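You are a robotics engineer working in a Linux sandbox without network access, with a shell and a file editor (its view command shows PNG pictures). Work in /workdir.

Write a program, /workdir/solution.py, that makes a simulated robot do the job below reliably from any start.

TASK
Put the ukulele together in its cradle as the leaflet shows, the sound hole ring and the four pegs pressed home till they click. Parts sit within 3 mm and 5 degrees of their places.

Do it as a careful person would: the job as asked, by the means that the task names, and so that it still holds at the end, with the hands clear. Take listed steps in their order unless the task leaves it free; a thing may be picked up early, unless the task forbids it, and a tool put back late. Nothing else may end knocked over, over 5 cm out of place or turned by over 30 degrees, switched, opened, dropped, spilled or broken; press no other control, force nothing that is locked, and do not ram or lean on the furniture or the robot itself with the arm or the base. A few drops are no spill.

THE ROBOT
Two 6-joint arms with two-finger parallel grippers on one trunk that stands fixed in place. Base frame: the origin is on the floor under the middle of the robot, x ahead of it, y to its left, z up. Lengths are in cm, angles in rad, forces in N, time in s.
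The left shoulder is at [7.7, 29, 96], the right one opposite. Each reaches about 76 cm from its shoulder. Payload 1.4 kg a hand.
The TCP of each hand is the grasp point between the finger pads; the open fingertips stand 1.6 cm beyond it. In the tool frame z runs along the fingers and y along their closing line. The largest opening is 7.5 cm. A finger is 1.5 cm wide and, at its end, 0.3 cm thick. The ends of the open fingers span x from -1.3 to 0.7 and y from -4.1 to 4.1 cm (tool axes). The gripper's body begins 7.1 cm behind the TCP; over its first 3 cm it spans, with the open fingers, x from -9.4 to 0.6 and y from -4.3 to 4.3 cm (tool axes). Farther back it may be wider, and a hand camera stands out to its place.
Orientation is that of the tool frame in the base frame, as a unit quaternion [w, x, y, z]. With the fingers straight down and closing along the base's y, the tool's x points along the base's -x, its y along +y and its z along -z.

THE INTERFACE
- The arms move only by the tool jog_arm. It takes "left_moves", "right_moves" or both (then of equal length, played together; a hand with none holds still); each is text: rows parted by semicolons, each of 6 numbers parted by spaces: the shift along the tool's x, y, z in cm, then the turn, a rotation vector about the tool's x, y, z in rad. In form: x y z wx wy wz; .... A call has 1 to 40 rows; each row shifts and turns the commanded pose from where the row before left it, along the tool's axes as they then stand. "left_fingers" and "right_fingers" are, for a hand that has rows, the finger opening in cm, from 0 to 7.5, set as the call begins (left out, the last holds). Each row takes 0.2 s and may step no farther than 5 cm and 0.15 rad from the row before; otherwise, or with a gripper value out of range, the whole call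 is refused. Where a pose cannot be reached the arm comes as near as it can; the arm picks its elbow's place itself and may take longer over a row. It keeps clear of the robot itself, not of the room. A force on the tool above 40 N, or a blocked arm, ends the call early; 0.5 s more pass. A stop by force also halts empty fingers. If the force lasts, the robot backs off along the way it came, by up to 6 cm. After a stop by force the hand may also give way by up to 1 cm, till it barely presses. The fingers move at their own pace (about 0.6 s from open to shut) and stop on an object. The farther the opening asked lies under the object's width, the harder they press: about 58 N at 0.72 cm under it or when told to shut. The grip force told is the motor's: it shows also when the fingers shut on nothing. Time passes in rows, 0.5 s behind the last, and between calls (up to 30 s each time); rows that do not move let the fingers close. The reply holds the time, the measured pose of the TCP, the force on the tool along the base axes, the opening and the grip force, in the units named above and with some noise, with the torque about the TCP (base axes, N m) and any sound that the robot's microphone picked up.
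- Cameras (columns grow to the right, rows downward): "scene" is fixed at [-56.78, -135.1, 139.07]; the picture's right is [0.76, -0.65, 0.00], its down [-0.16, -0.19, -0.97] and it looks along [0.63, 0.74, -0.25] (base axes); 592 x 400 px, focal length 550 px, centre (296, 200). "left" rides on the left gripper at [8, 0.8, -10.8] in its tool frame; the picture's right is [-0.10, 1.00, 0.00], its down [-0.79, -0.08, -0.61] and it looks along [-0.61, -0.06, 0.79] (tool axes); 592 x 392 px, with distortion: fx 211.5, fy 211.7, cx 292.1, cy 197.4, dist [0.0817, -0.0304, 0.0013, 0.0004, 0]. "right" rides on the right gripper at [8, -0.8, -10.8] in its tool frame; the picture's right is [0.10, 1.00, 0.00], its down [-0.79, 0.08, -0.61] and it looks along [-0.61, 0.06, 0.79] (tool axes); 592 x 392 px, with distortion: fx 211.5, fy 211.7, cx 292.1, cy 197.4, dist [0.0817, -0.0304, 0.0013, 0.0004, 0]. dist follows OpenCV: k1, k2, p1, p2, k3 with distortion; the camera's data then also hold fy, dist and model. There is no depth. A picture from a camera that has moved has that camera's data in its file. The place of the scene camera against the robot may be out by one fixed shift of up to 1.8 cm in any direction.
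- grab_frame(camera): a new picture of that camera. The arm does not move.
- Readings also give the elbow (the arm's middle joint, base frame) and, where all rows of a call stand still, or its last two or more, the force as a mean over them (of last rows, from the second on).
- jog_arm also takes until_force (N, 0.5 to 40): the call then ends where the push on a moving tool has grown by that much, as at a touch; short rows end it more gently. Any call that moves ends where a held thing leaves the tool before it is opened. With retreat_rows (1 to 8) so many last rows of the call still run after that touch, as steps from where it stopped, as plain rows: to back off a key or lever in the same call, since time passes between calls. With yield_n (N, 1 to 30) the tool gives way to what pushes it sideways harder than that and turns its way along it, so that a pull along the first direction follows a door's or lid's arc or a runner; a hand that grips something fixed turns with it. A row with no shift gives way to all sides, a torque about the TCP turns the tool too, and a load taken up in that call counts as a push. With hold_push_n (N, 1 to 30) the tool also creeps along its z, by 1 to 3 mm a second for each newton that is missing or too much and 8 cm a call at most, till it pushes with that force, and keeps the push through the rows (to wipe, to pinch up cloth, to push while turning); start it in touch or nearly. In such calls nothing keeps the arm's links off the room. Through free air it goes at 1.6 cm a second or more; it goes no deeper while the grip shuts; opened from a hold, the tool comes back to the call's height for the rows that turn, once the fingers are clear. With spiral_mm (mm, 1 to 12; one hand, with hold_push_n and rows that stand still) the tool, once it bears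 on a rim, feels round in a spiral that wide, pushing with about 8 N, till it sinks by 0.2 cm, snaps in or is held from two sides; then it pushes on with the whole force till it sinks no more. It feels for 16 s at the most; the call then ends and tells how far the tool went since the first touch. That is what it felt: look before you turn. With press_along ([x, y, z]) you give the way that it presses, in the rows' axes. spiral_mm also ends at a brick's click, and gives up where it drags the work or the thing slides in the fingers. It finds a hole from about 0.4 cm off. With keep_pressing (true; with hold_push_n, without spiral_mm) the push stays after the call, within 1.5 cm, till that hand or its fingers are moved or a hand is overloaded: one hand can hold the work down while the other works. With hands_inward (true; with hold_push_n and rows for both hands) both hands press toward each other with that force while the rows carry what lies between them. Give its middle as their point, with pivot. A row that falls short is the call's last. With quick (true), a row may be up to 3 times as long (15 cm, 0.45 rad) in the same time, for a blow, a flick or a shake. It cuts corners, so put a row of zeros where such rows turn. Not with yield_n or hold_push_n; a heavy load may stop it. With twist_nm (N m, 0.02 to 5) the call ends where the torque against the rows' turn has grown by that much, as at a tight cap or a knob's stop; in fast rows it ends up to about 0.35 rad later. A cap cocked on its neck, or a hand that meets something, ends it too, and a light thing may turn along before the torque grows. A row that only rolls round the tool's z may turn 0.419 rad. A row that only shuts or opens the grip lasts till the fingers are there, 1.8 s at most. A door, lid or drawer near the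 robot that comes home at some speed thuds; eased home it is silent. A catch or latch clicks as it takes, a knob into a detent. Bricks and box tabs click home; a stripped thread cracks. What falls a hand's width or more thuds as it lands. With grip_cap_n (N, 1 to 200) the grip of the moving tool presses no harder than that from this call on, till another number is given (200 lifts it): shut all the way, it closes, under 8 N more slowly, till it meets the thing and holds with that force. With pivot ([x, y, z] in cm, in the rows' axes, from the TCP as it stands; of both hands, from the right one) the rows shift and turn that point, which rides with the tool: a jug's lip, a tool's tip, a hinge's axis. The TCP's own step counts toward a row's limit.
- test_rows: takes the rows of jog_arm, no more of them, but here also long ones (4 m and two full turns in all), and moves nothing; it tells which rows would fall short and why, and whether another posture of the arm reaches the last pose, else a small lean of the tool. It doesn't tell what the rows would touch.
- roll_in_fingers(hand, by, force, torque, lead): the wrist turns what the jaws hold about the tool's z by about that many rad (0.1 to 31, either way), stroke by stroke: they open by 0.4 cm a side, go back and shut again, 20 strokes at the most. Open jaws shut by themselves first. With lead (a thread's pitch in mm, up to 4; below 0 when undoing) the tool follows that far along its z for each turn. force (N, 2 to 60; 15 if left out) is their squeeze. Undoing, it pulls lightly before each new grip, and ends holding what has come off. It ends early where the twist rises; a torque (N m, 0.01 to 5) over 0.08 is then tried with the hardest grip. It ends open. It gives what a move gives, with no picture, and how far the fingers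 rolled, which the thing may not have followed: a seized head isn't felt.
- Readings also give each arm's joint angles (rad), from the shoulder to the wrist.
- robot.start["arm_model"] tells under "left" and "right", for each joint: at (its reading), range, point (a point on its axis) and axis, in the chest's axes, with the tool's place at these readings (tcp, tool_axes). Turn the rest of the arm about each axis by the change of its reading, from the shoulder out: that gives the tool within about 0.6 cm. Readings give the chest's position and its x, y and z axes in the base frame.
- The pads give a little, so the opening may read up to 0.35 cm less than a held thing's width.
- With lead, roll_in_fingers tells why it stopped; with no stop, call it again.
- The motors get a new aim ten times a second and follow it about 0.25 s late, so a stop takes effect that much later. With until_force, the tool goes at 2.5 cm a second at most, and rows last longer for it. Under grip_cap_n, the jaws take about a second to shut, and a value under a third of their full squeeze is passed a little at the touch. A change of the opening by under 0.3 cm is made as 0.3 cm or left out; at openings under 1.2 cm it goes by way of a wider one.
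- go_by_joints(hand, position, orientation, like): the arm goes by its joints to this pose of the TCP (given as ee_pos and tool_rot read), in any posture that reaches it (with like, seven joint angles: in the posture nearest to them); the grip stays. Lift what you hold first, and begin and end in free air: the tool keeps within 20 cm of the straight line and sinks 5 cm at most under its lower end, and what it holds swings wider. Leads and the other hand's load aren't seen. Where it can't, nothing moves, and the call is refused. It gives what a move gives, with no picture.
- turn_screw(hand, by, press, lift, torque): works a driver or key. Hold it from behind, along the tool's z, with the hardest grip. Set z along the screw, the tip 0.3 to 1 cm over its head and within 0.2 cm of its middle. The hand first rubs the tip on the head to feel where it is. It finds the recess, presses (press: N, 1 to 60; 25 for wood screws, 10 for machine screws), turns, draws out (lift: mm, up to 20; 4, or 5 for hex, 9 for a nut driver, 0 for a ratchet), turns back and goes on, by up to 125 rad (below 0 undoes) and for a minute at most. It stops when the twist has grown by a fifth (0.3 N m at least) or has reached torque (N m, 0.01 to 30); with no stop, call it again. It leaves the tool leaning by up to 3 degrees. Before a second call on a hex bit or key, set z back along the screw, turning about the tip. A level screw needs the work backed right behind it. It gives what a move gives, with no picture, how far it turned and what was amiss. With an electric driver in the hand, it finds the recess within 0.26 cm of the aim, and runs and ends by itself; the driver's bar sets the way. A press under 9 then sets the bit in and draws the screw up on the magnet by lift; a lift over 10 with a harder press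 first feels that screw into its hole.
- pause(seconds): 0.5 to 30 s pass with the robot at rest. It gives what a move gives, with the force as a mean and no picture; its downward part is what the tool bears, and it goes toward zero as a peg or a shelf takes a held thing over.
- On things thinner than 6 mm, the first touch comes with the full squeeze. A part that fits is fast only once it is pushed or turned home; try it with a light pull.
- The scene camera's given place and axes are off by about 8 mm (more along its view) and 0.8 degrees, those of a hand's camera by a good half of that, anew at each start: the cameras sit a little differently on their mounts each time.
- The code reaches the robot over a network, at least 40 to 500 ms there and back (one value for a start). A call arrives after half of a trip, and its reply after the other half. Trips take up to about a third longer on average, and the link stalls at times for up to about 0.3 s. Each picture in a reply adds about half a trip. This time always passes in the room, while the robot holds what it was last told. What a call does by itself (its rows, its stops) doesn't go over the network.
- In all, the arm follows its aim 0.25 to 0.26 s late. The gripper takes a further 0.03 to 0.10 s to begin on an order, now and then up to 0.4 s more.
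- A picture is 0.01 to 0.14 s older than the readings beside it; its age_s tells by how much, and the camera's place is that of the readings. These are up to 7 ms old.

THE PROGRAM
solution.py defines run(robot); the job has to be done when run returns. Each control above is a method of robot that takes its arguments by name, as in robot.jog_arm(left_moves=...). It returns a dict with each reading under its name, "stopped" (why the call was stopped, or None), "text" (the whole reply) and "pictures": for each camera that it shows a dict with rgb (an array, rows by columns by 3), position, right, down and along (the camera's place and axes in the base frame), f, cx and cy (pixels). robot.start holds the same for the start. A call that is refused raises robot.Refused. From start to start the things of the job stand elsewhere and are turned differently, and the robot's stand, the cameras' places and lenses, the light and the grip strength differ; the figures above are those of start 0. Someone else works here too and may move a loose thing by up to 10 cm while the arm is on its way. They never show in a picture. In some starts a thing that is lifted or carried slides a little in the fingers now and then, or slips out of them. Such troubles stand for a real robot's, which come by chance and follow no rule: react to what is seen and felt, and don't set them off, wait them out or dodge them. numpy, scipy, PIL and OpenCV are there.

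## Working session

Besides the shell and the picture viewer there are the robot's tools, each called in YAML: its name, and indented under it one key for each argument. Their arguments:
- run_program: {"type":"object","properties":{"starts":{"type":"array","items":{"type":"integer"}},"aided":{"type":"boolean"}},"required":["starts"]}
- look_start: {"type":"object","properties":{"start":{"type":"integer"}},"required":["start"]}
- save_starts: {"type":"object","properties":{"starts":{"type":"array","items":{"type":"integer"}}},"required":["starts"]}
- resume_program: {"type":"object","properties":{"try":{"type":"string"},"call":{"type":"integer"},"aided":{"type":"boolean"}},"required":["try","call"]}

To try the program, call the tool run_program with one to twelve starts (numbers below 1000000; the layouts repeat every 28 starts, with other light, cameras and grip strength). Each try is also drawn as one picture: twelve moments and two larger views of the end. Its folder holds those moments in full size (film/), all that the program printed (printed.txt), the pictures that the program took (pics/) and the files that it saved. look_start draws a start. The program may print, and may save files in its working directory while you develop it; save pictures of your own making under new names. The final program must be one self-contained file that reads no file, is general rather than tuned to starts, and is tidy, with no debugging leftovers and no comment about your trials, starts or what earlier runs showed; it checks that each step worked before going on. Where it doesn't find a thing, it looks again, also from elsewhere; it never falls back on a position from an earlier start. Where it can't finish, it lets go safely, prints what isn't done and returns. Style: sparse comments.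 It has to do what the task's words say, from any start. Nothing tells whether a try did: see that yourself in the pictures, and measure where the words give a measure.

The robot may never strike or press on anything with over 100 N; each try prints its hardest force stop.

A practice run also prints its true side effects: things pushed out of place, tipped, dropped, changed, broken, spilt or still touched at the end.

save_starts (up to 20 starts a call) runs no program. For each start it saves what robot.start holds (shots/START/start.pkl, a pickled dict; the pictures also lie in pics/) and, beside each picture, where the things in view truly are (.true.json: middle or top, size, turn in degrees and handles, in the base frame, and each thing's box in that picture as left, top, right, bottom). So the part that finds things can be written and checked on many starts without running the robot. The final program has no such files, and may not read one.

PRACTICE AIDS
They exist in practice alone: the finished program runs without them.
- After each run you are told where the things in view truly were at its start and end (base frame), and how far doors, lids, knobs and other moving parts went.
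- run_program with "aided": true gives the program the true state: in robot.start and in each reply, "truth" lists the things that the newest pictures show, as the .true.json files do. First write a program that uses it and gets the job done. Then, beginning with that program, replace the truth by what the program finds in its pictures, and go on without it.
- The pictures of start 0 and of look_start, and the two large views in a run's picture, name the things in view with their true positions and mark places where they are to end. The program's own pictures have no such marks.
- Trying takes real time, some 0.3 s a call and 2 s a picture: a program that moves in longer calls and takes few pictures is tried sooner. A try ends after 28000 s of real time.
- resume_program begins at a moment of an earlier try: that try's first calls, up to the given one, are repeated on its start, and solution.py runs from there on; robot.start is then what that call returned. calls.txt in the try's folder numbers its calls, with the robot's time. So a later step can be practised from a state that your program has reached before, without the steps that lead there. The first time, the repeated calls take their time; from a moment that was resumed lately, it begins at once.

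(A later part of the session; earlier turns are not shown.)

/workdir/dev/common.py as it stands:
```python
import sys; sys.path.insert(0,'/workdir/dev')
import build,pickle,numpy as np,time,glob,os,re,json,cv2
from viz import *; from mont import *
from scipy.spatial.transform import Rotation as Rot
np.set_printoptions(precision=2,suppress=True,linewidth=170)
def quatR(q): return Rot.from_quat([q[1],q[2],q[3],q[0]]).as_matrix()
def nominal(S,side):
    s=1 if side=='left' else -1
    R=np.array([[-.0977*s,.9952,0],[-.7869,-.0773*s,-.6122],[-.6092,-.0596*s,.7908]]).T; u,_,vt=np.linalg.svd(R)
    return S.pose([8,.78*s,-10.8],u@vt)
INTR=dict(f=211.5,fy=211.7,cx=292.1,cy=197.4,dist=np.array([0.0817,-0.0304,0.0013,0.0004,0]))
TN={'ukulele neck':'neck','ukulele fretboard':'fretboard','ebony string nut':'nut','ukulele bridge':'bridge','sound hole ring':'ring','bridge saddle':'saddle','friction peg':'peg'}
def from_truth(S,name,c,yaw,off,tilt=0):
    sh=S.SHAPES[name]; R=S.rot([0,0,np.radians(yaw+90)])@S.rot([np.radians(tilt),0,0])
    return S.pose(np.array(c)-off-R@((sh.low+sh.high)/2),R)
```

```bash
cd /workdir; cat dev/src/e_find.py dev/src/f_parts.py dev/src/g_space.py
```

```text
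# ---------------------------------------------------------------- finding

def rays_of(view, stride):
    height, width = view.rgb.shape[:2]
    pixels = np.stack(np.meshgrid(np.arange(0, width, stride), np.arange(0, height, stride)), -1).astype(float)
    camera = np.array([[view.f[0], 0, view.centre[0]], [0, view.f[1], view.centre[1]], [0, 0, 1]])
    return cv2.undistortPoints(pixels.reshape(-1, 1, 2), camera, np.array(view.dist, float)).reshape(pixels.shape)


def sampled(view, image, points):
    """The image's values where points in the camera's axes show; zero outside."""
    u = points[..., :2] / np.maximum(points[..., 2:], .1)
    return cv2.remap(image.astype(np.float32), view.pixels(u).astype(np.float32), None, cv2.INTER_LINEAR)


def align_by_colour(view, hand, seed):
    """Brings a view that is far off near enough for the edges to take over."""
    cost, u = view.cost[:, ::8, ::8], rays_of(view, 8).reshape(-1, 2)
    rays = np.c_[u, np.ones(len(u))].astype(np.float32)
    chosen = np.isinf(view.cast(hand, u)[0]) & (unit(rays) @ (view.T @ view.mount)[2, :3] < -.3) & (cost.min(0) < 8).ravel()
    material, rays = cost.argmin(0).ravel()[chosen], rays[chosen]
    on_felt = np.select([material == FELT, np.isin(material, (WOOD, DARK))], [1, -.05], -.4)
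    on_body = np.select([material == FELT, material == WOOD], [-1, .6], 0)
    random, cov = np.random.default_rng(seed), view.cov
    for blur in np.geomspace(2, .3, 12):
        guesses = random.multivariate_normal(np.zeros(6), cov, 500)
        cameras = np.array([view.T @ step(guess) @ view.mount for guess in guesses], np.float32)
        way = np.moveaxis(cameras[:, :3, :3] @ rays.T, 1, 0)
        origin = cameras[:, :3, 3].T[..., None]
        (x, y), top = (origin[:2] + way[:2] * (z - origin[2]) / np.minimum(way[2], -.01) for z in (0, TOP))
        board = np.minimum(16 - abs(x + 6.5), 40 - abs(y + 14))
        body = np.max([r - np.hypot(p[0], p[1] - middle) for p in ((x, y), top) for middle, r in ((4.6, 7.5), (-6.3, 5.8))], 0)
        score = np.clip(board / blur, -1, 1) @ on_felt + np.clip(body / blur, -1, 1) @ on_body
        best = guesses[np.argsort(-score)[:30]]
        view.T, cov = view.T @ step(best.mean(0)), np.cov(best.T) + .15 * cov


def agreement(result, things):
    count = sum(result[t][1] for t in things)
    return sum(result[t][0] * result[t][1] for t in things) / max(count, 1e-6), count


def unexplained(view, things, thin):
    """For each material, how much each pixel speaks for something of it that is not among the things.

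    Thin parts are told by their contrast with the surroundings, which holds in the hand's shadow too.
    """
    u = rays_of(view, 2)
    _, owner, material, _ = view.cast(things, u.reshape(-1, 2))
    full = lambda image: cv2.resize(image.reshape(u.shape[:2]).astype(np.uint8), view.rgb.shape[1::-1], interpolation=cv2.INTER_NEAREST)
    grown = lambda mask, size: cv2.dilate(full(mask), np.ones((size, size), np.uint8)) > 0
    if thin:
        light = np.uint8(np.log(cv2.GaussianBlur(view.rgb.sum(2), (0, 0), .5) + 18) * 38)
        contrast = (light.astype(np.float32) - cv2.medianBlur(light, 19)) / 38
        bare = ~grown(~np.array([t.name in ('board', 'table', 'body') for t in things] + [False])[owner], 4)
        return {BONE: np.clip(10 * contrast - .5, -2, 4) * bare, BLACK: np.clip(-7 * contrast - .5, -2, 4) * bare}
    known = np.full(view.rgb.shape[:2], 6, np.float32)
    for m in np.unique(material):
        known = np.where(grown(material == m, 3), np.minimum(known, view.cost[m]), known)
    return np.clip(known - view.cost, -3, 4) * ~full(np.isin(material, (HAND, ROOM))).astype(bool)


def template(shape, turn):
    """Points and materials of a lying part's upper faces, and points round it."""
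    corners = shape.edges[:, 0] @ turn.T
    low, high = corners.min(0), corners.max(0)
    grid = np.stack(np.meshgrid(*[np.arange(low[k] - 1.25, high[k] + 1.3, .1) for k in (0, 1)]), -1)
    rays = np.c_[grid.reshape(-1, 2), np.full(grid[..., 0].size, -300.)]
    depth, face = shape.cast(300 * turn[2], rays @ turn)
    inside = np.isfinite(depth)
    away = cv2.distanceTransform((~inside).reshape(grid.shape[:2]).astype(np.uint8), cv2.DIST_L2, 3).ravel()
    random = np.random.default_rng(0)
    top, around = (random.choice(np.flatnonzero(m), n) for m, n in ((inside, 110), ((away > 7) & (away < 11), 50)))
    materials = shape.materials[face[top]]
    return (np.c_[rays[top, :2], 300 * (1 - depth[top]) - low[2]], materials,
            np.c_[rays[around, :2], np.full(50, (high[2] - low[2]) / 2)], np.bincount(materials).argmax(), -low[2])


def candidates(view, evidence, shape, turn, floor, count):
    """The likeliest poses of a part that lies at some height, turned any way about the vertical."""
    cell, pad = .2, 160
    top, materials, around, main, rise = template(shape, turn)
    plan = np.stack(np.meshgrid(np.arange(-34, 18, cell), np.arange(-64, 42, cell), indexing='ij'), -1)
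    to_camera, maps = inv(view.T @ view.mount), {}
    keys = [(m, z, 1) for m, z in zip(materials, np.round(2 * top[:, 2] - .4) / 2)] + [(main, z, -1) for z in around[:, 2]]
    for m, z, sign in set(keys):
        seen = sampled(view, evidence[m], apply(to_camera, np.dstack([plan, np.full(plan.shape[:2], floor + z)])))
        maps[m, z, sign] = np.pad(seen / len(top) if sign > 0 else -.7 * np.maximum(seen, 0) / len(around), pad)
    size = norm(shape.high - shape.low)
    yaws, stride = np.arange(0, 360, 3 if size > 15 else 10) * DEG, 2 if size > 5 else 1
    score = np.zeros((len(yaws), *plan[::stride, ::stride].shape[:2]), np.float32)
    for total, yaw in zip(score, yaws):
        for key, (i, j) in zip(keys, np.round(np.r_[top, around] @ rot(yaw * Z)[:2].T / cell).astype(int) + pad):
            total += maps[key][i:i + plan.shape[0]:stride, j:j + plan.shape[1]:stride]
    for _ in range(count):
        k, i, j = np.unravel_index(score.argmax(), score.shape)
        if score[k, i, j] < .3:
            return
        yield pose((*plan[stride * i, stride * j], floor + rise), rot(yaws[k] * Z) @ turn)
        score[np.cos(yaws - yaws[k]) > 0, max(i - 5, 0):i + 6, max(j - 5, 0):j + 6] = 0


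def presence(view, things, part):
    """About 1 if the picture has the colours of the part and 0 if those behind it; and the share of it in view."""
    corners = apply(view.frame(part), part.shape.edges[:, 0])
    u = np.clip(corners[:, :2] / np.maximum(corners[:, 2:], 1), -1.8, 1.8)
    grid = np.stack(np.meshgrid(*np.linspace(u.min(0) - .035, u.max(0) + .035, 80).T), -1)
    u, inside = grid.reshape(-1, 2), view.within(grid, 1).ravel()
    front, covered, _, colour = view.cast([part], u)
    back, _, material, behind = view.cast([t for t in things if t is not part], u)
    shown, seen = inside & (front < back + .05) & (covered == 0), view.colours(grid).reshape(-1, 3)
    around = inside & (covered < 0) & ~np.isin(material, (HAND, ROOM, DARK))
    if shown.sum() < 5 or around.sum() < 20:
        return 0., 0.
    gain = np.median((seen[around] + 5) / (behind[around] + 5), 0)
    gain = np.sqrt(gain * gain.mean())
    wanted, found = (np.log((c + 25) / (behind[shown] + 25)) for c in (colour[shown], seen[shown] / gain))
    return (wanted * found).sum() / ((wanted ** 2).sum() + .01), shown.sum() / (covered == 0).sum()
# ---------------------------------------------------------------- the kit

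HALF_TURNS = [pose(turn=rot(np.pi * axis)) for axis in (0 * Z, Z, X, Y)]
RESTING = {kind: [rot(angle * DEG * X) for angle in dict(neck=[5], nut=[0, 90], saddle=[0, 90]).get(kind, [0])] for kind in SHAPES}
HOLDERS = dict(neck=[pose((-16.5, -17.95, NECK_DEPTH))], fretboard=[pose((-18, 19.41, .8))], nut=[pose((-3.5, 20.5, .75))],
               saddle=[pose((4, 20.5, .75))], peg=[pose((x, -44.4, 1.6), rot(np.pi / 2 * Z)) for x in PEG_RESTS])
SYMMETRIES = dict(ring=[pose(turn=rot(a * DEG * Z)) for a in range(0, 360, 15)], peg=HALF_TURNS[::2], nut=HALF_TURNS[:2], saddle=HALF_TURNS[:2])


class Part(Thing):
    def __init__(self, kind):
        super().__init__(kind, SHAPES[kind])
        self.found, self.flat, self.seat, self.not_at = False, False, None, []
        self.middle = (self.shape.low + self.shape.high) / 2

    def doubt(self, shift, turn, upright=True):
        """Covariance of the pose from deviations about the part's middle, in the axes it is given in or its own."""
        R = self.T[:3, :3].T if upright else np.eye(3)
        A = np.block([[R, np.cross(np.eye(3), self.middle) @ R], [np.zeros((3, 3)), R]])
        return A @ spread(shift, turn) @ A.T

    def loosen(self, shift, turn):
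        """Allows for a move; a part that lies flat can only slide."""
        freedom = .08 if self.flat else 1
        self.cov = self.cov + self.doubt((shift, shift, shift * freedom), (turn * freedom, turn * freedom, turn))

    def floor(self):
        """The height of the board, the table or the body, if all of the part is over one of them."""
        x, y, _ = apply(self.T, self.shape.points).T
        if (abs(x) < 8).all() and (abs(y) < 12).all():
            return TOP
        over = (abs(x + 6.5) < 16) & (abs(y + 14) < 40)
        return 0 if over.all() else None if over.any() else TABLE_Z

    def kept_out(self):
        x, y, _ = apply(self.T, self.middle)
        return any(x0 < x < x1 and y0 < y < y1 for x0, x1, y0, y1, _ in KEEP_OUT)


class Seat:
    """Where a part belongs on its carrier. It goes in along `way` and engages `entry` cm before it is home;
    it may be let go `short` of that. `probes` are the points of the part that have to meet."""

    def __init__(self, kind, carrier, T, entry, short, probes, way=-Z):
        self.kind, self.carrier, self.local, self.entry, self.short = kind, carrier, T, entry, short
        self.probes, self.local_way = np.array(probes, float), way

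    @property
    def T(self):
        return self.carrier.T @ self.local

    @property
    def way(self):
        return self.T[:3, :3] @ self.local_way


def seats_of(body, neck, bridge):
    """In the leaflet's order."""
    seats = [Seat('neck', body, pose((0, -12, TOP)), NECK_DEPTH, .3, [(0, 0, -NECK_DEPTH), (0, 1.5, -NECK_DEPTH)]),
             Seat('fretboard', neck, pose(), .52, .28, [(0, y, 0) for y in NECK_PINS]),
             Seat('nut', neck, pose((0, np.mean(GROOVE), -.32)), .84, .25, [(-1.8, 0, 0), (1.8, 0, 0)]),
             Seat('ring', body, pose((0, SOUND_HOLE_Y, TOP)), .78, .6, [(0, 0, -.78)]),
             Seat('bridge', body, pose((0, BRIDGE_PIN[1], TOP)), .52, .28, [(-BRIDGE_PIN[0], 0, 0), (BRIDGE_PIN[0], 0, 0)]),
             Seat('saddle', bridge, pose((0, -.51, .3)), .5, .28, [(-2.2, 0, 0), (2.2, 0, 0)])]
    for k in (0, 2, 1, 3):
        T = pose((0, PEG_HOLES[k], PEG_HOLE_Z)) @ HALF_TURNS[k % 2] @ pose((4.38 - HEAD_HALF) * X)
        seats.append(Seat('peg', neck, T, 4.38, 0, [(0, 0, 0)], X))
    return seats


class Grasps:
    """Poses of the tool in a part's axes, with the part's width between the pads, a cost,
    the part's axis that points up, and whether the grasp serves to fit the part."""

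    def __init__(self, kind):
        self.rows = []
        getattr(self, kind)()
        self.T, self.width, self.cost, self.up, self.final = map(np.array, zip(*self.rows))

    def add(self, centre, closing, width, height, bite, cost=0., tilts=(0,), tilt_cost=0., up=Z, final=True):
        """Grasps across a section of the part; the fingers end `bite` below its top, lean about
        their closing line and may be tilted about the part's length."""
        pad = np.array([(x, 0, z) for z in np.linspace(-1, 1.5, 26) for x in np.linspace(-.6 - .86 * (1.5 - z), .6, 15)])
        for y, tilt, lean in itertools.product((closing, -closing), sorted({s * t for t in tilts for s in (-1, 1)}), np.arange(-60, 61, 7.5)):
            B = np.array([np.cross(up, y), y, -up]).T @ rot(tilt * DEG * X)
            c, s, turned = np.cos(tilt * DEG), abs(np.sin(tilt * DEG)), pad @ rot(lean * DEG * Y).T
            depth = turned[:, 2] - turned[:, 2].max() + bite
            shift = (-turned[(depth > 0) & (depth < height), 0].mean(), 0, (width * s - height * c) / 2 + bite - turned[:, 2].max())
            self.rows.append((pose(centre + B @ shift, B @ rot(lean * DEG * Y)), width * c + height * s,
                              cost + tilt_cost * abs(tilt) + (lean / 55) ** 2, up, final))

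    def neck(self):
        for y in (-7, -9, -11, -12.5):
            self.add((0, y, -.35), X, 4.4 + .044 * y, .7, 1.2, .2 * abs(y + 11), (0, 7, 14, 21, 28, 35), .06)

    def fretboard(self):
        for y in (-2.5, -5, -7.5, -10, -12.5):
            self.add((0, y, .26), X, 4.38 + .046 * y, .52, .48, .1 * abs(y + 7.5), (0, 7), .08)

    def strip(self, length, thickness, bite):
        self.add((0, 0, .55), Y, thickness, 1.1, bite)
        self.add((0, 0, .55), X, length, 1.1, .6, 1.)
        for up in (Y, -Y):
            self.add((0, 0, .55), X, length, thickness, thickness - .02, 1., up=up, final=False)

    def nut(self):
        self.strip(3.6, .51, .45)

    def saddle(self):
        self.strip(4.4, .3, .55)

    def ring(self):
        for a in range(0, 180, 15):
            self.add((0, 0, .16), rot(a * DEG * Z)[0], 5.6, .32, .6)

    def bridge(self):
        self.add((0, 0, .4), Y, 2.18, .8, .62)
        self.add((0, 0, .4), X, 6.8, .8, .62, 2.)
        for x in (-1.6, 1.6):
            self.add((x, 0, .4), Y, 2.18, .8, .62, .6)

    def peg(self):
        self.add((-6.3, 0, 0), Y, 1.9, .64, .62, 0, (0, 8, 16), .07)
        self.add((-3.1, 0, 0), Y, .65, .65, .62, .5, (0, 12, 24, 36), .02, final=False)


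GRASPS = {kind: Grasps(kind) for kind in SHAPES}
# ---------------------------------------------------------------- room to move

CELL, CORNER, GRID = .1, np.array([-45, -80]), (750, 1350)
MARGINS = (.1, .2, .4, .8)
# The leaflet, and the leads that lie on either side of the board: x, y and height.
KEEP_OUT = ((15.5, 19, -34, 9, 4), (19, 30, -34, 9, 25), (-1.2, 30, 29.7, 55, .4), (-1.2, 30, -80, -57.6, .4))


def cells(points):
    i, j = np.moveaxis(((points[..., :2] - CORNER) / CELL).astype(int), -1, 0)
    return np.clip(i, 0, GRID[0] - 1), np.clip(j, 0, GRID[1] - 1)


def stamp(heights, shape, T):
    corners = apply(T, shape.points)
    (i0, i1), (j0, j1) = cells(np.array([corners.min(0) - .3, corners.max(0) + .5]))
    plan = np.stack(np.meshgrid(np.arange(i0, i1), np.arange(j0, j1), indexing='ij'), -1)
    eye = corners.mean(0) + 300 * Z
    rays = np.c_[(plan.reshape(-1, 2) + .5) * CELL + CORNER - eye[:2], np.full(plan.size // 2, -300.)]
    depth = shape.cast(apply(inv(T), eye), rays @ T[:3, :3])[0].reshape(plan.shape[:2])
    heights[i0:i1, j0:j1] = np.maximum(heights[i0:i1, j0:j1], eye[2] - 300 * depth)


def fixed_heights():
    heights = np.full(GRID, TABLE_Z, np.float32)
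    for x0, x1, y0, y1, z in ((-22.5, 9.5, -54, 26, 0), *KEEP_OUT):
        (i0, i1), (j0, j1) = cells(np.array([(x0, y0), (x1, y1)]))
        heights[i0:i1 + 1, j0:j1 + 1] = z
    for name, shape in FIXTURES.items():
        if name not in ('table', 'board'):
            stamp(heights, shape, np.eye(4))
    return heights


def hand_points():
    """Points on the fingertips and on the rest of the hand; the fourth number is the side that they open to."""
    def finger(levels):
        for z, side in itertools.product(levels, (-1, 1)):
            back, thick = (np.interp(z, (-5.5, -1.13, 1.49), values) for values in ((-6.25, -2.84, -.58), (2.56, .73, .26)))
            yield from ((x, side * y, z, side) for x in np.linspace(back, .62, 3 if z > -2 else 4) for y in (0, thick))

    carriers = [(x, side * 3.3, z, side) for x in (-9, -6, -3, .9) for z in (-6, -9) for side in (-1, 1)]
    palm = [(x, y, z, 0) for x in (-9.4, -4, .9) for y in (-4.7, -1.6, 1.6, 4.7) for z in (-7, -10)]
    camera = [(x, y, z, 0) for x, z in ((4, -11), (7, -10), (9, -9.8), (10.4, -11.4), (10, -13)) for y in (-2, 0, 2)]
    return np.array(list(finger((1.49, .9, .1)))), np.array([*finger((-1.13, -2.5, -4, -5.5)), *carriers, *palm, *camera])


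FIXED_HEIGHTS = fixed_heights()
TIPS, HULL = hand_points()


class Space:
    """The heights of all that is in the way, widened by several margins."""

    def __init__(self, placed):
        self.heights = FIXED_HEIGHTS.copy()
        for shape, T in placed:
            stamp(self.heights, shape, T)
        widened = lambda r: cv2.dilate(self.heights, np.ones((2 * round(r / CELL) + 1,) * 2, np.uint8))
        self.fine = [widened(r) - .04 for r in MARGINS]
        self.coarse = [widened(3 * r) + 1.5 * r for r in MARGINS]

    @staticmethod
    def clear(maps, points):
        """How many of the margins each set of points keeps."""
        where = cells(points)
        return sum((points[..., 2] > m[where]).all(-1) for m in maps)

    def room(self, arm, T, opening, load=np.zeros((0, 3))):
        place = lambda p: p @ np.swapaxes(T[:, :3, :3], 1, 2) + T[:, None, :3, 3]
        opened = lambda p: place(p[:, :3] + np.multiply.outer(opening * np.ones(len(T)) / 2, np.outer(p[:, 3], Y)))
        wrist = place(-TOOL[None])
        ahead = unit((wrist - shoulder(arm.side) - arm.errors[:3]) * (1, 1, 0))
        ahead = unit(np.cross(np.cross(T[:, None, :3, 2], ahead), T[:, None, :3, 2]))
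        motors = [wrist + reach * ahead + 4 * d for reach in (0, 6) for d in (-Z, X, -X, Y, -Y)]
        return np.minimum(self.clear(self.fine, np.concatenate([opened(TIPS), place(load)], 1)),
                          self.clear(self.coarse, np.concatenate([opened(HULL), *motors], 1)))


# ---------------------------------------------------------------- planning

GAP, HOVER = .6, 5.5
CRAMPED = np.array([np.inf, 2.2, 1, .3, 0])
Route = collections.namedtuple('Route', 'cost arm grasp target')


def opening_for(width, gap=GAP):
    return np.minimum(width + 2 * gap, 7.5)


def strain(arm, poses, checks=()):
    """Cost of holding each of many stacks of tool poses; infinite out of reach or in collision."""
    slack = np.min([leeway(arm.joints(T)) for T in poses], 0)
    cost = np.where(slack > .02, 14 * np.maximum(.35 - slack, 0) ** 2, np.inf)
    for space, T, opening in checks:
        able = np.isfinite(cost)
        cost[able] += CRAMPED[space.room(arm, T[able], np.broadcast_to(opening, cost.shape)[able])] / len(checks)
    return cost


def strain_lying(arm, grasps, chosen, T, space=None):
    """Cost of the chosen grasps on a part that lies at T (one pose or many)."""
    tool = T[..., None, :, :] @ grasps.T[chosen]
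    checks = [(space, backed(tool, d), opening_for(grasps.width[chosen])) for d in ((0, 1.2) if space else ())]
    return strain(arm, [tool, backed(tool, HOVER), moved(tool, 2.5 * Z)], checks)


def strain_seated(arm, seat, space):
    """For each grasp, the least cost of fitting the part with it, and the part's turn in the seat for that."""
    grasps, turns = GRASPS[seat.kind], np.array(SYMMETRIES.get(seat.kind, [np.eye(4)]))
    tool = (seat.T @ turns)[:, None] @ grasps.T
    ends = [moved(tool, -d * seat.way) for d in (seat.short, seat.entry + 1)]
    opening = opening_for(grasps.width, .35)
    cost = strain(arm, [tool, ends[1], backed(ends[0], 3)], [(space, T, opening) for T in ends])
    cost[:, ~grasps.final] = np.inf
    return cost.min(0), turns[cost.argmin(0)]


def free_spots(part, space):
    """Poses in which the part can be put down on the board, and what it costs that they are cramped."""
    turn = RESTING[part.name][0]
    points = (part.shape.points - part.middle) @ turn.T
    height = -points[:, 2].min()
    spots = np.array([pose((x, y, height), rot(a * DEG * Z) @ turn) @ pose(-part.middle)
                      for x in np.arange(-20, -4, 3) for y in np.arange(-40, 23, 3) for a in range(0, 360, 30)])
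    points = part.shape.points[::1 + len(points) // 150] @ np.swapaxes(spots[:, :3, :3], 1, 2) + spots[:, None, :3, 3]
    on_board = (abs(points[..., :2] - (-6.5, -14)) < (15, 39)).all((1, 2))
    room = space.clear(space.coarse, points + 1.25 * Z) * (space.clear(space.fine, points + .1 * Z) == 4) * on_board
    return spots[room > 0], CRAMPED[room[room > 0]] / 2


def plan(arms, part, seat, now, then, avoid):
    """The best next move of a part: into its seat, or to a spot on the board from which that is easier.

    `now` is the space for this move, `then` the one in which the part will be fitted.
    """
    grasps = GRASPS[part.name]
    upright = np.flatnonzero(grasps.up @ part.T[2, :3] > .6)
    take, fit, routes = {}, {}, [Route(np.inf, None, None, None)]
    for arm in arms:
        take[arm] = np.full(len(grasps.T), np.inf)
        take[arm][upright] = (grasps.cost + avoid(arm))[upright] + strain_lying(arm, grasps, upright, part.T, now)
        fit[arm], turns = strain_seated(arm, seat, then)
        direct = take[arm] + fit[arm]
        if then is not now:
            direct[upright] += strain_lying(arm, grasps, upright, part.T, then) - strain_lying(arm, grasps, upright, part.T, now).clip(0, 99)
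        k = direct.argmin()
        routes.append(Route(direct[k], arm, k, (seat, turns[k])))
        fit[arm] = fit[arm] + grasps.cost + np.where(grasps.up[:, 2] > .6, 0, np.inf)
    best = min(routes, key=lambda route: route.cost)
    if best.cost < 3.5:
        return best

    def leg(costs, spots, space=None):
        table = np.full((len(spots), len(arms), len(grasps.T)), np.inf)
        for k, arm in enumerate(arms):
            chosen = np.argsort(costs[arm])[:60]
            table[:, k, chosen] = costs[arm][chosen] + strain_lying(arm, grasps, chosen, spots, space)
        return table.reshape(len(spots), len(arms) * len(grasps.T))

    spots, extra = free_spots(part, then)
    extra = extra + 2.5 + .004 * norm(apply(part.T, part.middle) - spots[:, :3, :3] @ part.middle - spots[:, :3, 3])
    first = np.argsort(extra + leg(take, spots).min(1) + leg(fit, spots).min(1))[:80]
    put, total = leg(take, spots[first], now), extra[first] + leg(fit, spots[first], then).min(1)
    for spot, costs, rest in zip(spots[first], put, total):
        k, grasp = divmod(costs.argmin(), len(grasps.T))
        routes.append(Route(costs.min() + rest, arms[k], grasp, spot))
    return min(routes, key=lambda route: route.cost)
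```

```bash
cd /workdir; cat dev/src/h_scene.py dev/src/i_job.py dev/run_a.py dev/t8.py dev/surv.py
```

```text
# ---------------------------------------------------------------- the scene

SEARCHED = ((-14, 18), (4, 21), (-15, -5), (-13, -24), (11, 13), (-12, -43), (3, -25), (12, 0), (-24, 5), (2, -48), (-24, -30), (0, 0))


class Scene:
    """What is known of the kit, and the moves that serve to see it."""

    def __init__(self, robot):
        self.robot, self.arms = robot, [Arm(robot, name) for name in SIDES]
        self.fixtures = [Thing(name, shape, mute=name in ('table', 'rails')) for name, shape in FIXTURES.items()]
        self.parts = [Part(kind) for kind in ('neck', 'fretboard', 'ring', 'bridge', 'nut', 'peg', 'peg', 'peg', 'peg', 'saddle')]
        self.views, self.random = [], np.random.default_rng(0)

    def named(self, name):
        return next(thing for thing in self.fixtures + self.parts if thing.name == name)

    def standing(self):
        return [part for part in self.parts if part.found and not part.riding]

    def things(self, arm):
        return self.fixtures + self.standing() + ([arm.held] if arm.held else []) + hand_things(arm.opening)

    def space(self, without=None):
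        return Space([(part.shape, part.T) for part in self.standing() if part is not without])

    def picture(self, arm):
        view = View(self.robot.grab_frame(camera=arm.name)['pictures'][arm.name], arm.T, arm.mount)
        view.cov, view.opening = arm.doubt()[1] + spread(.1, .2), arm.opening
        return view

    def station(self, arm, place, heading, lean):
        """Goes to a pose given in the base frame, well above the table."""
        arm.swing(backward(arm.side, pose(np.multiply(place, (1, arm.side, 1)), leaning(heading * arm.side * DEG, lean * DEG))), 7.5)

    def locate(self, arm):
        """Finds the camera's place on the hand and the board's place before the arm."""
        for place, lean in (((40, 25, 97), 16), ((36, 18, 102), 10), ((42, 32, 104), 8), ((34, 26, 96), 24)):
            self.station(arm, place, 0, lean)
            view, hand = self.picture(arm), hand_things(arm.opening)
            start, cov = view.T, view.cov
            view.T, view.mount, view.cov = arm.mount, np.eye(4), spread(.35, .25)
            view.fit(hand_things(arm.opening, False), [view], (16, 10, 6, 3, 2))
            view.mount = view.T
            for seed in range(3):
                view.T, view.cov = start, cov
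                align_by_colour(view, hand, seed)
                view.cov = spread(1.5, 3)
                view.fit(self.fixtures + hand, [view], (16, 10))
                view.cov = spread(1., 2)
                if agreement(view.fit(self.fixtures + hand, [view], (10, 6, 3)), self.fixtures)[0] > .6:
                    arm.mount = view.mount
                    arm.learn(view.T, view.cov)
                    self.views.append(view)
                    log('located', arm.name, arm.errors[:3], arm.errors[3:9] / DEG) #DEV
                    return
        raise Trouble('the board was not found')

    def begin(self):
        for arm in self.arms:
            self.station(arm, *PARK)
        for arm in self.arms:
            self.locate(arm)
            self.station(arm, *PARK)

    def park(self, arm):
        T = arm.pose_at(backward(arm.side, pose(np.multiply(PARK[0], (1, arm.side, 1)), leaning(PARK[1] * arm.side * DEG, 0))))
        if norm(gap(arm.T, T)[:3]) > 3:
            self.travel(arm, T)

    def raised(self, arm, T, height):
        """Joint angles for a pose above T, drawn toward the shoulder as far as the reach demands."""
        inward = unit((shoulder(arm.side) + arm.errors[:3] - T[:3, 3]) * (1, 1, 0))
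        options = arm.joints(np.array([moved(T, height * (Z + share * inward)) for share in (0, .15, .3, .6, -.3, -.6)]))
        return options[np.argmax(np.minimum(leeway(options), .1))]

    def travel(self, arm, T, opening=None):
        """Takes the hand to a pose, over whatever lies between."""
        for other in self.arms:
            if other is not arm and not self.parking:
                self.parking = True
                try:
                    self.park(other)
                finally:
                    self.parking = False
        space, goal = self.space(), arm.joints(T)
        load = apply(arm.held.T, arm.held.shape.points) if arm.held else np.zeros((0, 3))
        width, best = max(arm.opening, opening or 0), None
        for up, down in sorted(itertools.product((0, 3, 6, 10, 15), repeat=2), key=sum):
            stops = [self.raised(arm, arm.T, up), self.raised(arm, T, down)]
            poses = np.array([arm.pose_at(q) for q in np.linspace(*stops, 4 + int(abs(stops[1] - stops[0]).max() / .06))])
            room = space.room(arm, moved(poses, -1.2 * Z), width, load).min()
            if min(map(leeway, stops)) > -.05 and (best is None or room > best[0]):
                best = room, up, down, stops
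                if room == len(MARGINS):
                    break
        if best is None or best[0] < 1:
            raise Trouble('there is no free way for the %s hand' % arm.name)
        _, up, down, stops = best
        log('travel', arm.name, best[:3], T[:3, 3]) #DEV
        if up:
            arm.line(arm.pose_at(stops[0]), 2.5)
        arm.swing(stops[1] if down else goal, opening)
        if down:
            arm.line(T, 2.)

    def look(self, arm, *focus):
        """Takes a picture and corrects the arm's pose and the near parts' by it; the parts in focus have to show."""
        view, things = self.picture(arm), self.things(arm)
        riders = [rider for part in self.parts for rider in part.riders]
        free = [part for part in self.parts if part in things and part not in riders and
                (part in focus or part.riding or view.range_of(part) < 30)]
        only = self.fixtures + free + [rider for part in free for rider in part.riders]
        for part in free:
            part.loosen(*((.1, 1.) if part in focus or part.riding else (.02, .2)))
        before = {body: (body.T, body.cov) for body in [view, *free]}
        for reaches in ((12, 6, 3, 2), (24, 16, 10, 6, 3, 2)):
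            for body, (T, body.cov) in before.items():
                body.move_to(T)
            view.cov = view.cov * (reaches[0] / 12) ** 3
            result = view.fit(things, [view, *free], reaches, only)
            share, count = agreement(result, self.fixtures + [part for part in free if not part.riding and result[part][0] > .5])
            if share > .55:
                break
        log('look', arm.name, '%.2f %d' % (share, count), gap(before[view][0], view.T) * (1, 1, 1, 57, 57, 57), *['%s %.2f %d' % (p.name, *result[p]) for p in free]) #DEV
        if share < .45:
            for part in free:
                part.move_to(before[part][0])
            snap(view, things) #DEV
            raise Trouble('a picture does not match the scene')
        arm.learn(view.T, view.cov)
        self.views = self.views[-5:] + [view]
        for part in free:
            if result[part][0] < .7 and result[part][1] > 12:
                self.refit(view, things, part, result[part][0], *before[part])
        snap(view, things) #DEV
        for part in focus:
            if not part.found:
                raise Trouble('the %s is not where it was' % part.name)
        return view

    def refit(self, view, things, part, share, T, cov):
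        """Tries wider for a part that fits badly, and gives it up if it is clearly gone."""
        best = share, part.T, part.cov
        for k in range(8):
            part.move_to(T)
            part.cov = cov
            part.loosen(.4, 6 if part.name not in ('neck', 'fretboard') else 2)
            if k:
                part.move_to(T @ step(self.random.multivariate_normal(np.zeros(6), part.cov)))
            share = view.fit(things, [part], (10, 6, 3, 2), [part, *part.riders])[part][0]
            if share > best[0] + .08:
                best = share, part.T, part.cov
        share, T, part.cov = best
        part.move_to(T)
        there, shown = presence(view, things, part)
        log('  refit', part.name, share, there, shown) #DEV
        if shown > .3 and (share < .35 or share < .55 and there < .4):
            self.lose(part)

    def lose(self, part):
        part.found, self.views = False, self.views[-1:]

    def spot(self, part, view):
        """The best pose that one picture offers for a missing part: its score, the pose, its covariance and flatness."""
        known = self.fixtures + self.standing() + hand_things(view.opening)
        guesses = [(T, None) for T in HOLDERS.get(part.name, []) if all(norm(T[:3, 3] - other.T[:3, 3]) > 1 for other in self.standing())]
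        best = (0,)
        for searching in (False, True):
            if searching and best[0] < .75:
                evidence = unexplained(view, known, part.name in ('nut', 'saddle', 'peg'))
                guesses = [(T, floor) for turn in RESTING[part.name] for floor in (0, TABLE_Z, TOP)[:2 + (part.name not in ('neck', 'fretboard'))]
                           for T in candidates(view, evidence, part.shape, turn, floor, 4)]
            elif searching:
                break
            for part.T, floor in guesses:
                level, start = part.floor(), part.T
                if floor is not None and (level not in (floor, None) or level is None and floor == TOP or part.kept_out()):
                    continue
                part.flat, part.cov = floor is None or level is not None and part.name not in ('neck', 'peg'), part.doubt(.03, .3)
                part.loosen(*((.1, 1) if floor is None else (.6, 3 if part.name == 'neck' else 9)))
                share, count = view.fit(known + [part], [part], (4, 2) if floor is None else (10, 6, 3, 2), [part], 2)[part]
                there, shown = presence(view, known + [part], part)
                score = share * min(there / .75, 1) * min(shown / .6, 1) * min(count / 25, 1) * min(42 / view.range_of(part), 1) ** .5
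                if part.name == 'saddle' and floor is None and there < .7:
                    score = 0
                if score > best[0] and not any(norm(apply(part.T, part.middle) - place) < 1.5 for place in part.not_at):
                    best = score, part.T, part.cov, part.flat
        return best

    def viewpoint(self, point, arms):
        """An arm and a pose from which its camera has a free and near view of a point."""
        space, options = self.space(), []
        for arm in arms:
            heading = np.arctan2(*(point - shoulder(arm.side) - arm.errors[:3])[1::-1])
            draws = self.random.uniform((-.6, -.15, .15, 19), (.6, .9, .62, 44), (400, 4))
            turns = np.array([leaning(heading + a, lean) for a, lean, _, _ in draws])
            rays = (turns @ rot(-draws[:, 2:3] * Y))[..., 2]
            poses = np.array([pose(point - d * ray - R @ arm.mount[:3, 3], R) for R, ray, d in zip(turns, rays, draws[:, 3])])
            sight = point - rays[:, None] * np.arange(1.5, 16, .5)[:, None]
            able = (leeway(arm.joints(poses)) > .1) & (space.room(arm, moved(poses, -2.5 * Z), 7.5) == len(MARGINS))
            cost = draws[:, 3] + 14 * rays[:, 2] + 30 * (sight[..., 2] < space.heights[cells(sight)]).any(1) + 5 * abs(draws[:, 0])
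            cost += 6 * (norm(arm.T[:3, 3] - poses[:, :3, 3]) > 30) + 12 * (norm(arm.T[:3, 3] - poses[:, :3, 3]) < 5)
            options += [(c, arm, T) for c, T in zip(cost[able], poses[able])]
        if not options:
            raise Trouble('a place cannot be looked at')
        return min(options, key=lambda option: option[0])[1:]

    def look_at(self, point, *focus, arms=None):
        arm, T = self.viewpoint(np.array(point, float), arms or self.arms)
        self.travel(arm, T, 7.5)
        return self.look(arm, *focus)

    def find(self, part):
        """Seeks a part in the latest pictures, then in new ones from all over the board."""
        places, views, best = list(SEARCHED), self.views, (0,)
        if part.cov is not None:
            places.sort(key=lambda place: norm(place - part.T[:2, 3]))
        for turn in range(2 * len(places) + 1):
            best = max([best] + [self.spot(part, view) for view in views], key=lambda result: result[0])
            log('find', part.name, turn, best[0], best[1][:3, 3] if best[0] else '') #DEV
            if best[0] > .45:
                part.T, part.cov, part.flat = best[1:]
                part.found, middle = True, apply(part.T, part.middle)
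                if best[0] > .72:
                    return
                part.loosen(.4, 4)
                self.look_at(middle)
                if part.found:
                    return
                part.not_at.append(middle)
                best = (0,)
            views = [self.look_at((*places[turn % len(places)], 0))]
        part.not_at.clear()
        raise Trouble('the %s was not found' % part.name)


PARK = ((22, 42, 99), 30, 0)
SNAPS = [0] #DEV
def snap(view, things): #DEV
    import sys; sys.path.insert(0, '/workdir/dev'); import viz #DEV
    SNAPS[0] += 1; cv2.imwrite('o%03d.jpg' % SNAPS[0], viz.overlay(None, view, things, 2, spacing=3)); log('  snap', SNAPS[0]) #DEV
# ---------------------------------------------------------------- the job

FINGERTIPS = np.array([(0, 0, 1.2)])


class Job(Scene):
    def __init__(self, robot):
        super().__init__(robot)
        self.parking = False
        self.seats = seats_of(self.named('body'), self.named('neck'), self.named('bridge'))

    def pick(self, arm, part, grasp):
        grasps = GRASPS[part.name]
        G, width, planned = grasps.T[grasp], grasps.width[grasp], part.T
        self.travel(arm, backed(part.T @ G, HOVER), opening_for(width, GAP + .4))
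        part.loosen(.3, 3)
        self.look(arm, part)
        if part.name == 'ring':
            G = min((turn @ G for turn in SYMMETRIES['ring']), key=lambda G: norm(gap(planned @ grasps.T[grasp], part.T @ G)[3:]))
        change = gap(planned @ grasps.T[grasp], part.T @ G)
        if norm(change[:3]) > 1.2 or norm(change[3:]) > 10 * DEG:
            raise Trouble('the %s lies otherwise than planned' % part.name)
        way = (part.T @ G)[:3, 2]
        arm.line(backed(part.T @ G, 2), opening=opening_for(width))
        self.look(arm, part)
        T = part.T @ G
        arm.settle(backed(T, 1.6), FINGERTIPS, way, .08)
        if arm.advance(T, FINGERTIPS, way, stride=.45) and arm.short_of(T, FINGERTIPS, way) > .3:
            raise Trouble('the fingers met something beside the %s' % part.name)
        arm.relax()
        arm.settle(T, FINGERTIPS, 0 * way, .1, 3)
        arm.grip(0)
        log('gripped', part.name, width, arm.opening, gap(T, arm.T) * (1, 1, 1, 57, 57, 57)) #DEV
        if not width - .55 < arm.opening < width + .3:
            arm.grip(opening_for(width))
            raise Trouble('the %s was missed' % part.name)
        tip = pose(FINGERTIPS[0])
        slip = gap(tip, inv(arm.T) @ part.T @ G @ tip) * (1, 0, 1, 0, 1, 0)
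        part.T, part.riding, part.flat, arm.held = tip @ step(slip) @ inv(G @ tip), True, False, part
        part.cov = part.doubt(.04, 1.5)
        arm.relax()

    def lift(self, arm):
        arm.line(moved(arm.T, 2.8 * Z), .8)
        self.look(arm, arm.held)

    def release(self, arm, flat=False):
        part = arm.held
        arm.relax()
        T = arm.T
        arm.grip(min(arm.opening + 1, 7.5))
        part.T, part.riding, part.flat, arm.held = T @ part.T, False, False, None
        part.cov = part.doubt(.12, 2.5)
        arm.line(backed(arm.T, 2), .6)
        arm.line(moved(backed(arm.T, 2), Z), 1.5, opening=7.5 if part.name != 'peg' else 4)

    def put_down(self, arm, spot):
        part = arm.held
        self.travel(arm, moved(spot @ inv(part.T), 2 * Z))
        self.look(arm, part)
        arm.advance(spot @ inv(part.T), FINGERTIPS, -Z, .1, .35)
        self.release(arm)
        self.look(arm, part)

    def insert(self, arm, seat, turn):
        part = arm.held
        goal = lambda: seat.T @ turn @ inv(part.T)
        hover = lambda gap: moved(goal(), -(seat.entry + gap) * seat.way)
        focus = [part] + ([seat.carrier] if seat.carrier in self.parts else [])
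        self.travel(arm, hover(1.5))
        self.look(arm, *focus)
        for attempt in range(12):
            probes = apply(part.T, seat.probes)
            if attempt % 3 == 0:
                arm.line(hover(.45))
                arm.settle(hover(.45), probes, seat.way, .1, 4)
                self.look(arm, *focus)
                probes = apply(part.T, seat.probes)
            off = self.random.normal(0, .02 * min(attempt, 5), 3)
            off -= (off @ seat.way) * seat.way
            arm.settle(moved(hover(.35), off), probes, seat.way, .04)
            arm.advance(moved(goal(), off), probes, seat.way, .25, .25 if seat.entry < 2 else .35, seat.entry - .3)
            left = arm.short_of(goal(), probes, seat.way)
            log('insert', part.name, attempt, left, off, (apply(goal(), probes) - apply(arm.T, probes)).ravel()) #DEV
            if left < seat.short:
                return
            arm.relax()
            arm.line(moved(arm.T, -(seat.entry + .35 - left) * seat.way), .5)
        raise Trouble('the %s does not go in' % part.name)

    def misfit(self, part, seat):
        """How far a part is from its seat, in cm at its middle and in degrees."""
        errors = [(norm(apply(part.T, part.middle) - apply(seat.T @ turn, part.middle)), norm(gap(seat.T @ turn, part.T)[3:]) / DEG)
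                  for turn in SYMMETRIES.get(part.name, [np.eye(4)])]
        return min(errors, key=lambda error: error[1])

    def fit_part(self, part, seat):
        for _ in range(3):
            space = self.space(part)
            route = plan(self.arms, part, seat, space, space, lambda arm: 0)
            if not np.isfinite(route.cost):
                raise Trouble('no grasp')
            G = GRASPS[part.name].T[route.grasp]
            log('ROUTE', part.name, route.cost, route.arm.name, 'lean/tilt', np.arcsin(G[2, :2]) / DEG, G[:3, 3], isinstance(route.target, tuple)) #DEV
            self.pick(route.arm, part, route.grasp)
            self.lift(route.arm)
            if isinstance(route.target, tuple):
                self.insert(route.arm, *route.target)
                self.release(route.arm)
                self.look(route.arm, part)
                log('PLACED', part.name, self.misfit(part, seat), gap(seat.T, part.T) * (1, 1, 1, 57, 57, 57)) #DEV
                return
            self.put_down(route.arm, route.target)
def run(robot):
    import traceback
    job=Job(robot)
    try:
        job.begin()
        for p in job.parts: job.find(p)
        for seat in job.seats:
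            if seat.kind in ('bridge','saddle'): job.fit_part(job.named(seat.kind),seat)
    except Exception: print(traceback.format_exc()[-600:])
from surv import *
t0=time.time(); S=build.module('g'); print('load',time.time()-t0,{k:len(g.T) for k,g in S.GRASPS.items()})
TILT={'ukulele neck':1}
def world(st):
    arms=[mkarm(S,n) for n in S.SIDES]
    for a in arms: a.errors[:3]=-L[st]['off']
    parts=[]
    tr=truth(S,st)
    for kind in ('neck','fretboard','nut','ring','bridge','saddle'):
        p=S.Part(kind); p.T=tr.get(kind,S.HOLDERS.get(kind,[None])[0]); parts.append(p)
        if kind=='neck':
            t=L[st]['ukulele neck']; p.T=from_truth(S,kind,t['centre'],t['yaw'],L[st]['off'],t['tilt'] if t['tilt']<6 or st==15 else -t['tilt'])
        if kind in('ring','bridge') and [t for n,t in L[st].items() if TN.get(n)==kind][0]['tilt']>5:
            t=[t for n,t in L[st].items() if TN.get(n)==kind][0]; c=S.apply(p.T,p.middle)
            ax=-S.X if kind=='ring' else -S.Y; p.T=S.pose(c,S.rot(ax*t['tilt']*S.DEG))@S.pose(-c)@p.T
    for T in S.HOLDERS['peg'][::-1]: p=S.Part('peg'); p.T=T; parts.append(p)
    return arms,parts
def desc(p,r):
    if r.arm is None or not np.isfinite(r.cost): return 'NONE'
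    G=S.GRASPS[p.name].T[r.grasp]; lean=np.degrees(np.arcsin(abs(G[2,0]))); tilt=np.degrees(np.arcsin(abs(G[2,1])))
    return '%s%.1f l%d t%d%s'%(r.arm.name[0].upper(),r.cost,round(lean),round(tilt),'e' if S.GRASPS[p.name].width[r.grasp]>3 and p.name in('nut','saddle','bridge') else '')
if __name__=='__main__':
  for st in map(int,sys.argv[1:]):
    arms,parts=world(st); body=S.Thing('body',S.FIXTURES['body']); seats=S.seats_of(body,parts[0],parts[4]); t0=time.time()
    print('L%d'%st,(L[st]['off'][:2]-(58,13)).round(),end=' ')
    for p,seat in zip(parts,seats):
        sp=S.Space([(o.shape,o.T) for o in parts if o is not p]); print(p.name[:2]+':',end='')
        for k in range(3):
            r=S.plan(arms,p,seat,sp,sp,lambda a:0); print(desc(p,r),end='')
            if not np.isfinite(r.cost) or isinstance(r.target,tuple): break
            p.T=r.target; print('>',end='')
        p.T=seat.T; print(' |',end=' ')
    print('%.0fs'%(time.time()-t0))
from common import *
from layouts import layouts
L=layouts()
for k,(c,y) in {0:((6.3,15.1,.5),99),8:((9,25.2,.5),144),18:((12.8,15.4,-.4),56),23:((8.4,17.6,.5),-32)}.items(): L[k]['bridge saddle']=dict(centre=np.array(c)+L[k]['off'],yaw=y,tilt=0)
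def mkarm(S,name,q=np.zeros(6),finer=np.zeros(3),mount=None):
    a=S.Arm.__new__(S.Arm); a.name=name; a.side=S.SIDES[name]; a.q=a.aim=q; a.finer=finer; a.mount=nominal(S,name) if mount is None else mount; a.opening=7.5; a.held=None
    a.errors=np.r_[-59,-13,-74.9,np.zeros(18)]; a.cov=np.diag(np.r_[10,10,.6,.02,.02,.02,.07,.05,.05,[.1]*3,[.008]*3,S.PLAY]**2); return a
def views(S):
    if os.path.exists('/workdir/dev/sv.pkl'): raw=pickle.load(open('/workdir/dev/sv.pkl','rb'))
    else:
        raw={}; fix=[S.Thing(n,s,mute=n in('table','rails')) for n,s in S.FIXTURES.items()]; hand=S.hand_things(7.5); th=fix+hand
        for f in sorted(glob.glob('/workdir/runs/015_*/survey.pkl')):
            st=int(re.findall(r'start(\d+)',f)[0]); raw[st]=[]
            for i,(tag,name,q,finer,mount,pic) in enumerate(pickle.load(open(f,'rb'))):
                if tag=='floor': continue
                if tag=='wide': a=mkarm(S,name,q,finer,mount)
                a.q=q; a.finer=finer; v=S.View(pic,a.T,mount); v.cov=a.doubt()[1]+S.spread(.1,.2)
                if tag=='wide': S.align_by_colour(v,hand,0); v.cov=S.spread(1.5,3)
                g0=v.T; r=v.fit(th,[v],(16,10,6,3)); sh=S.agreement(r,fix); g=S.gap(g0,v.T); print(st,name,tag,np.round(sh,2),'%.1f %.1f'%(S.norm(g[:3]),S.norm(g[3:])/S.DEG),end=' | ')
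                if sh[0]>.55: a.learn(v.T,v.cov); raw[st].append((f,i,v.T))
            print()
        pickle.dump(raw,open('/workdir/dev/sv.pkl','wb'))
    for st,l in raw.items():
        d=pickle.load(open(l[0][0],'rb'))
        yield st,[S.View(d[i][5],T,d[i][4]) for f,i,T in l]
def truth(S,st):
    return {TN[n]:from_truth(S,TN[n],t['centre'],t['yaw'],L[st%28]['off']) for n,t in L[st%28].items() if n in TN and TN[n]!='peg'}
if __name__=='__main__':
    S=build.module('f'); [0 for _ in views(S)]
```

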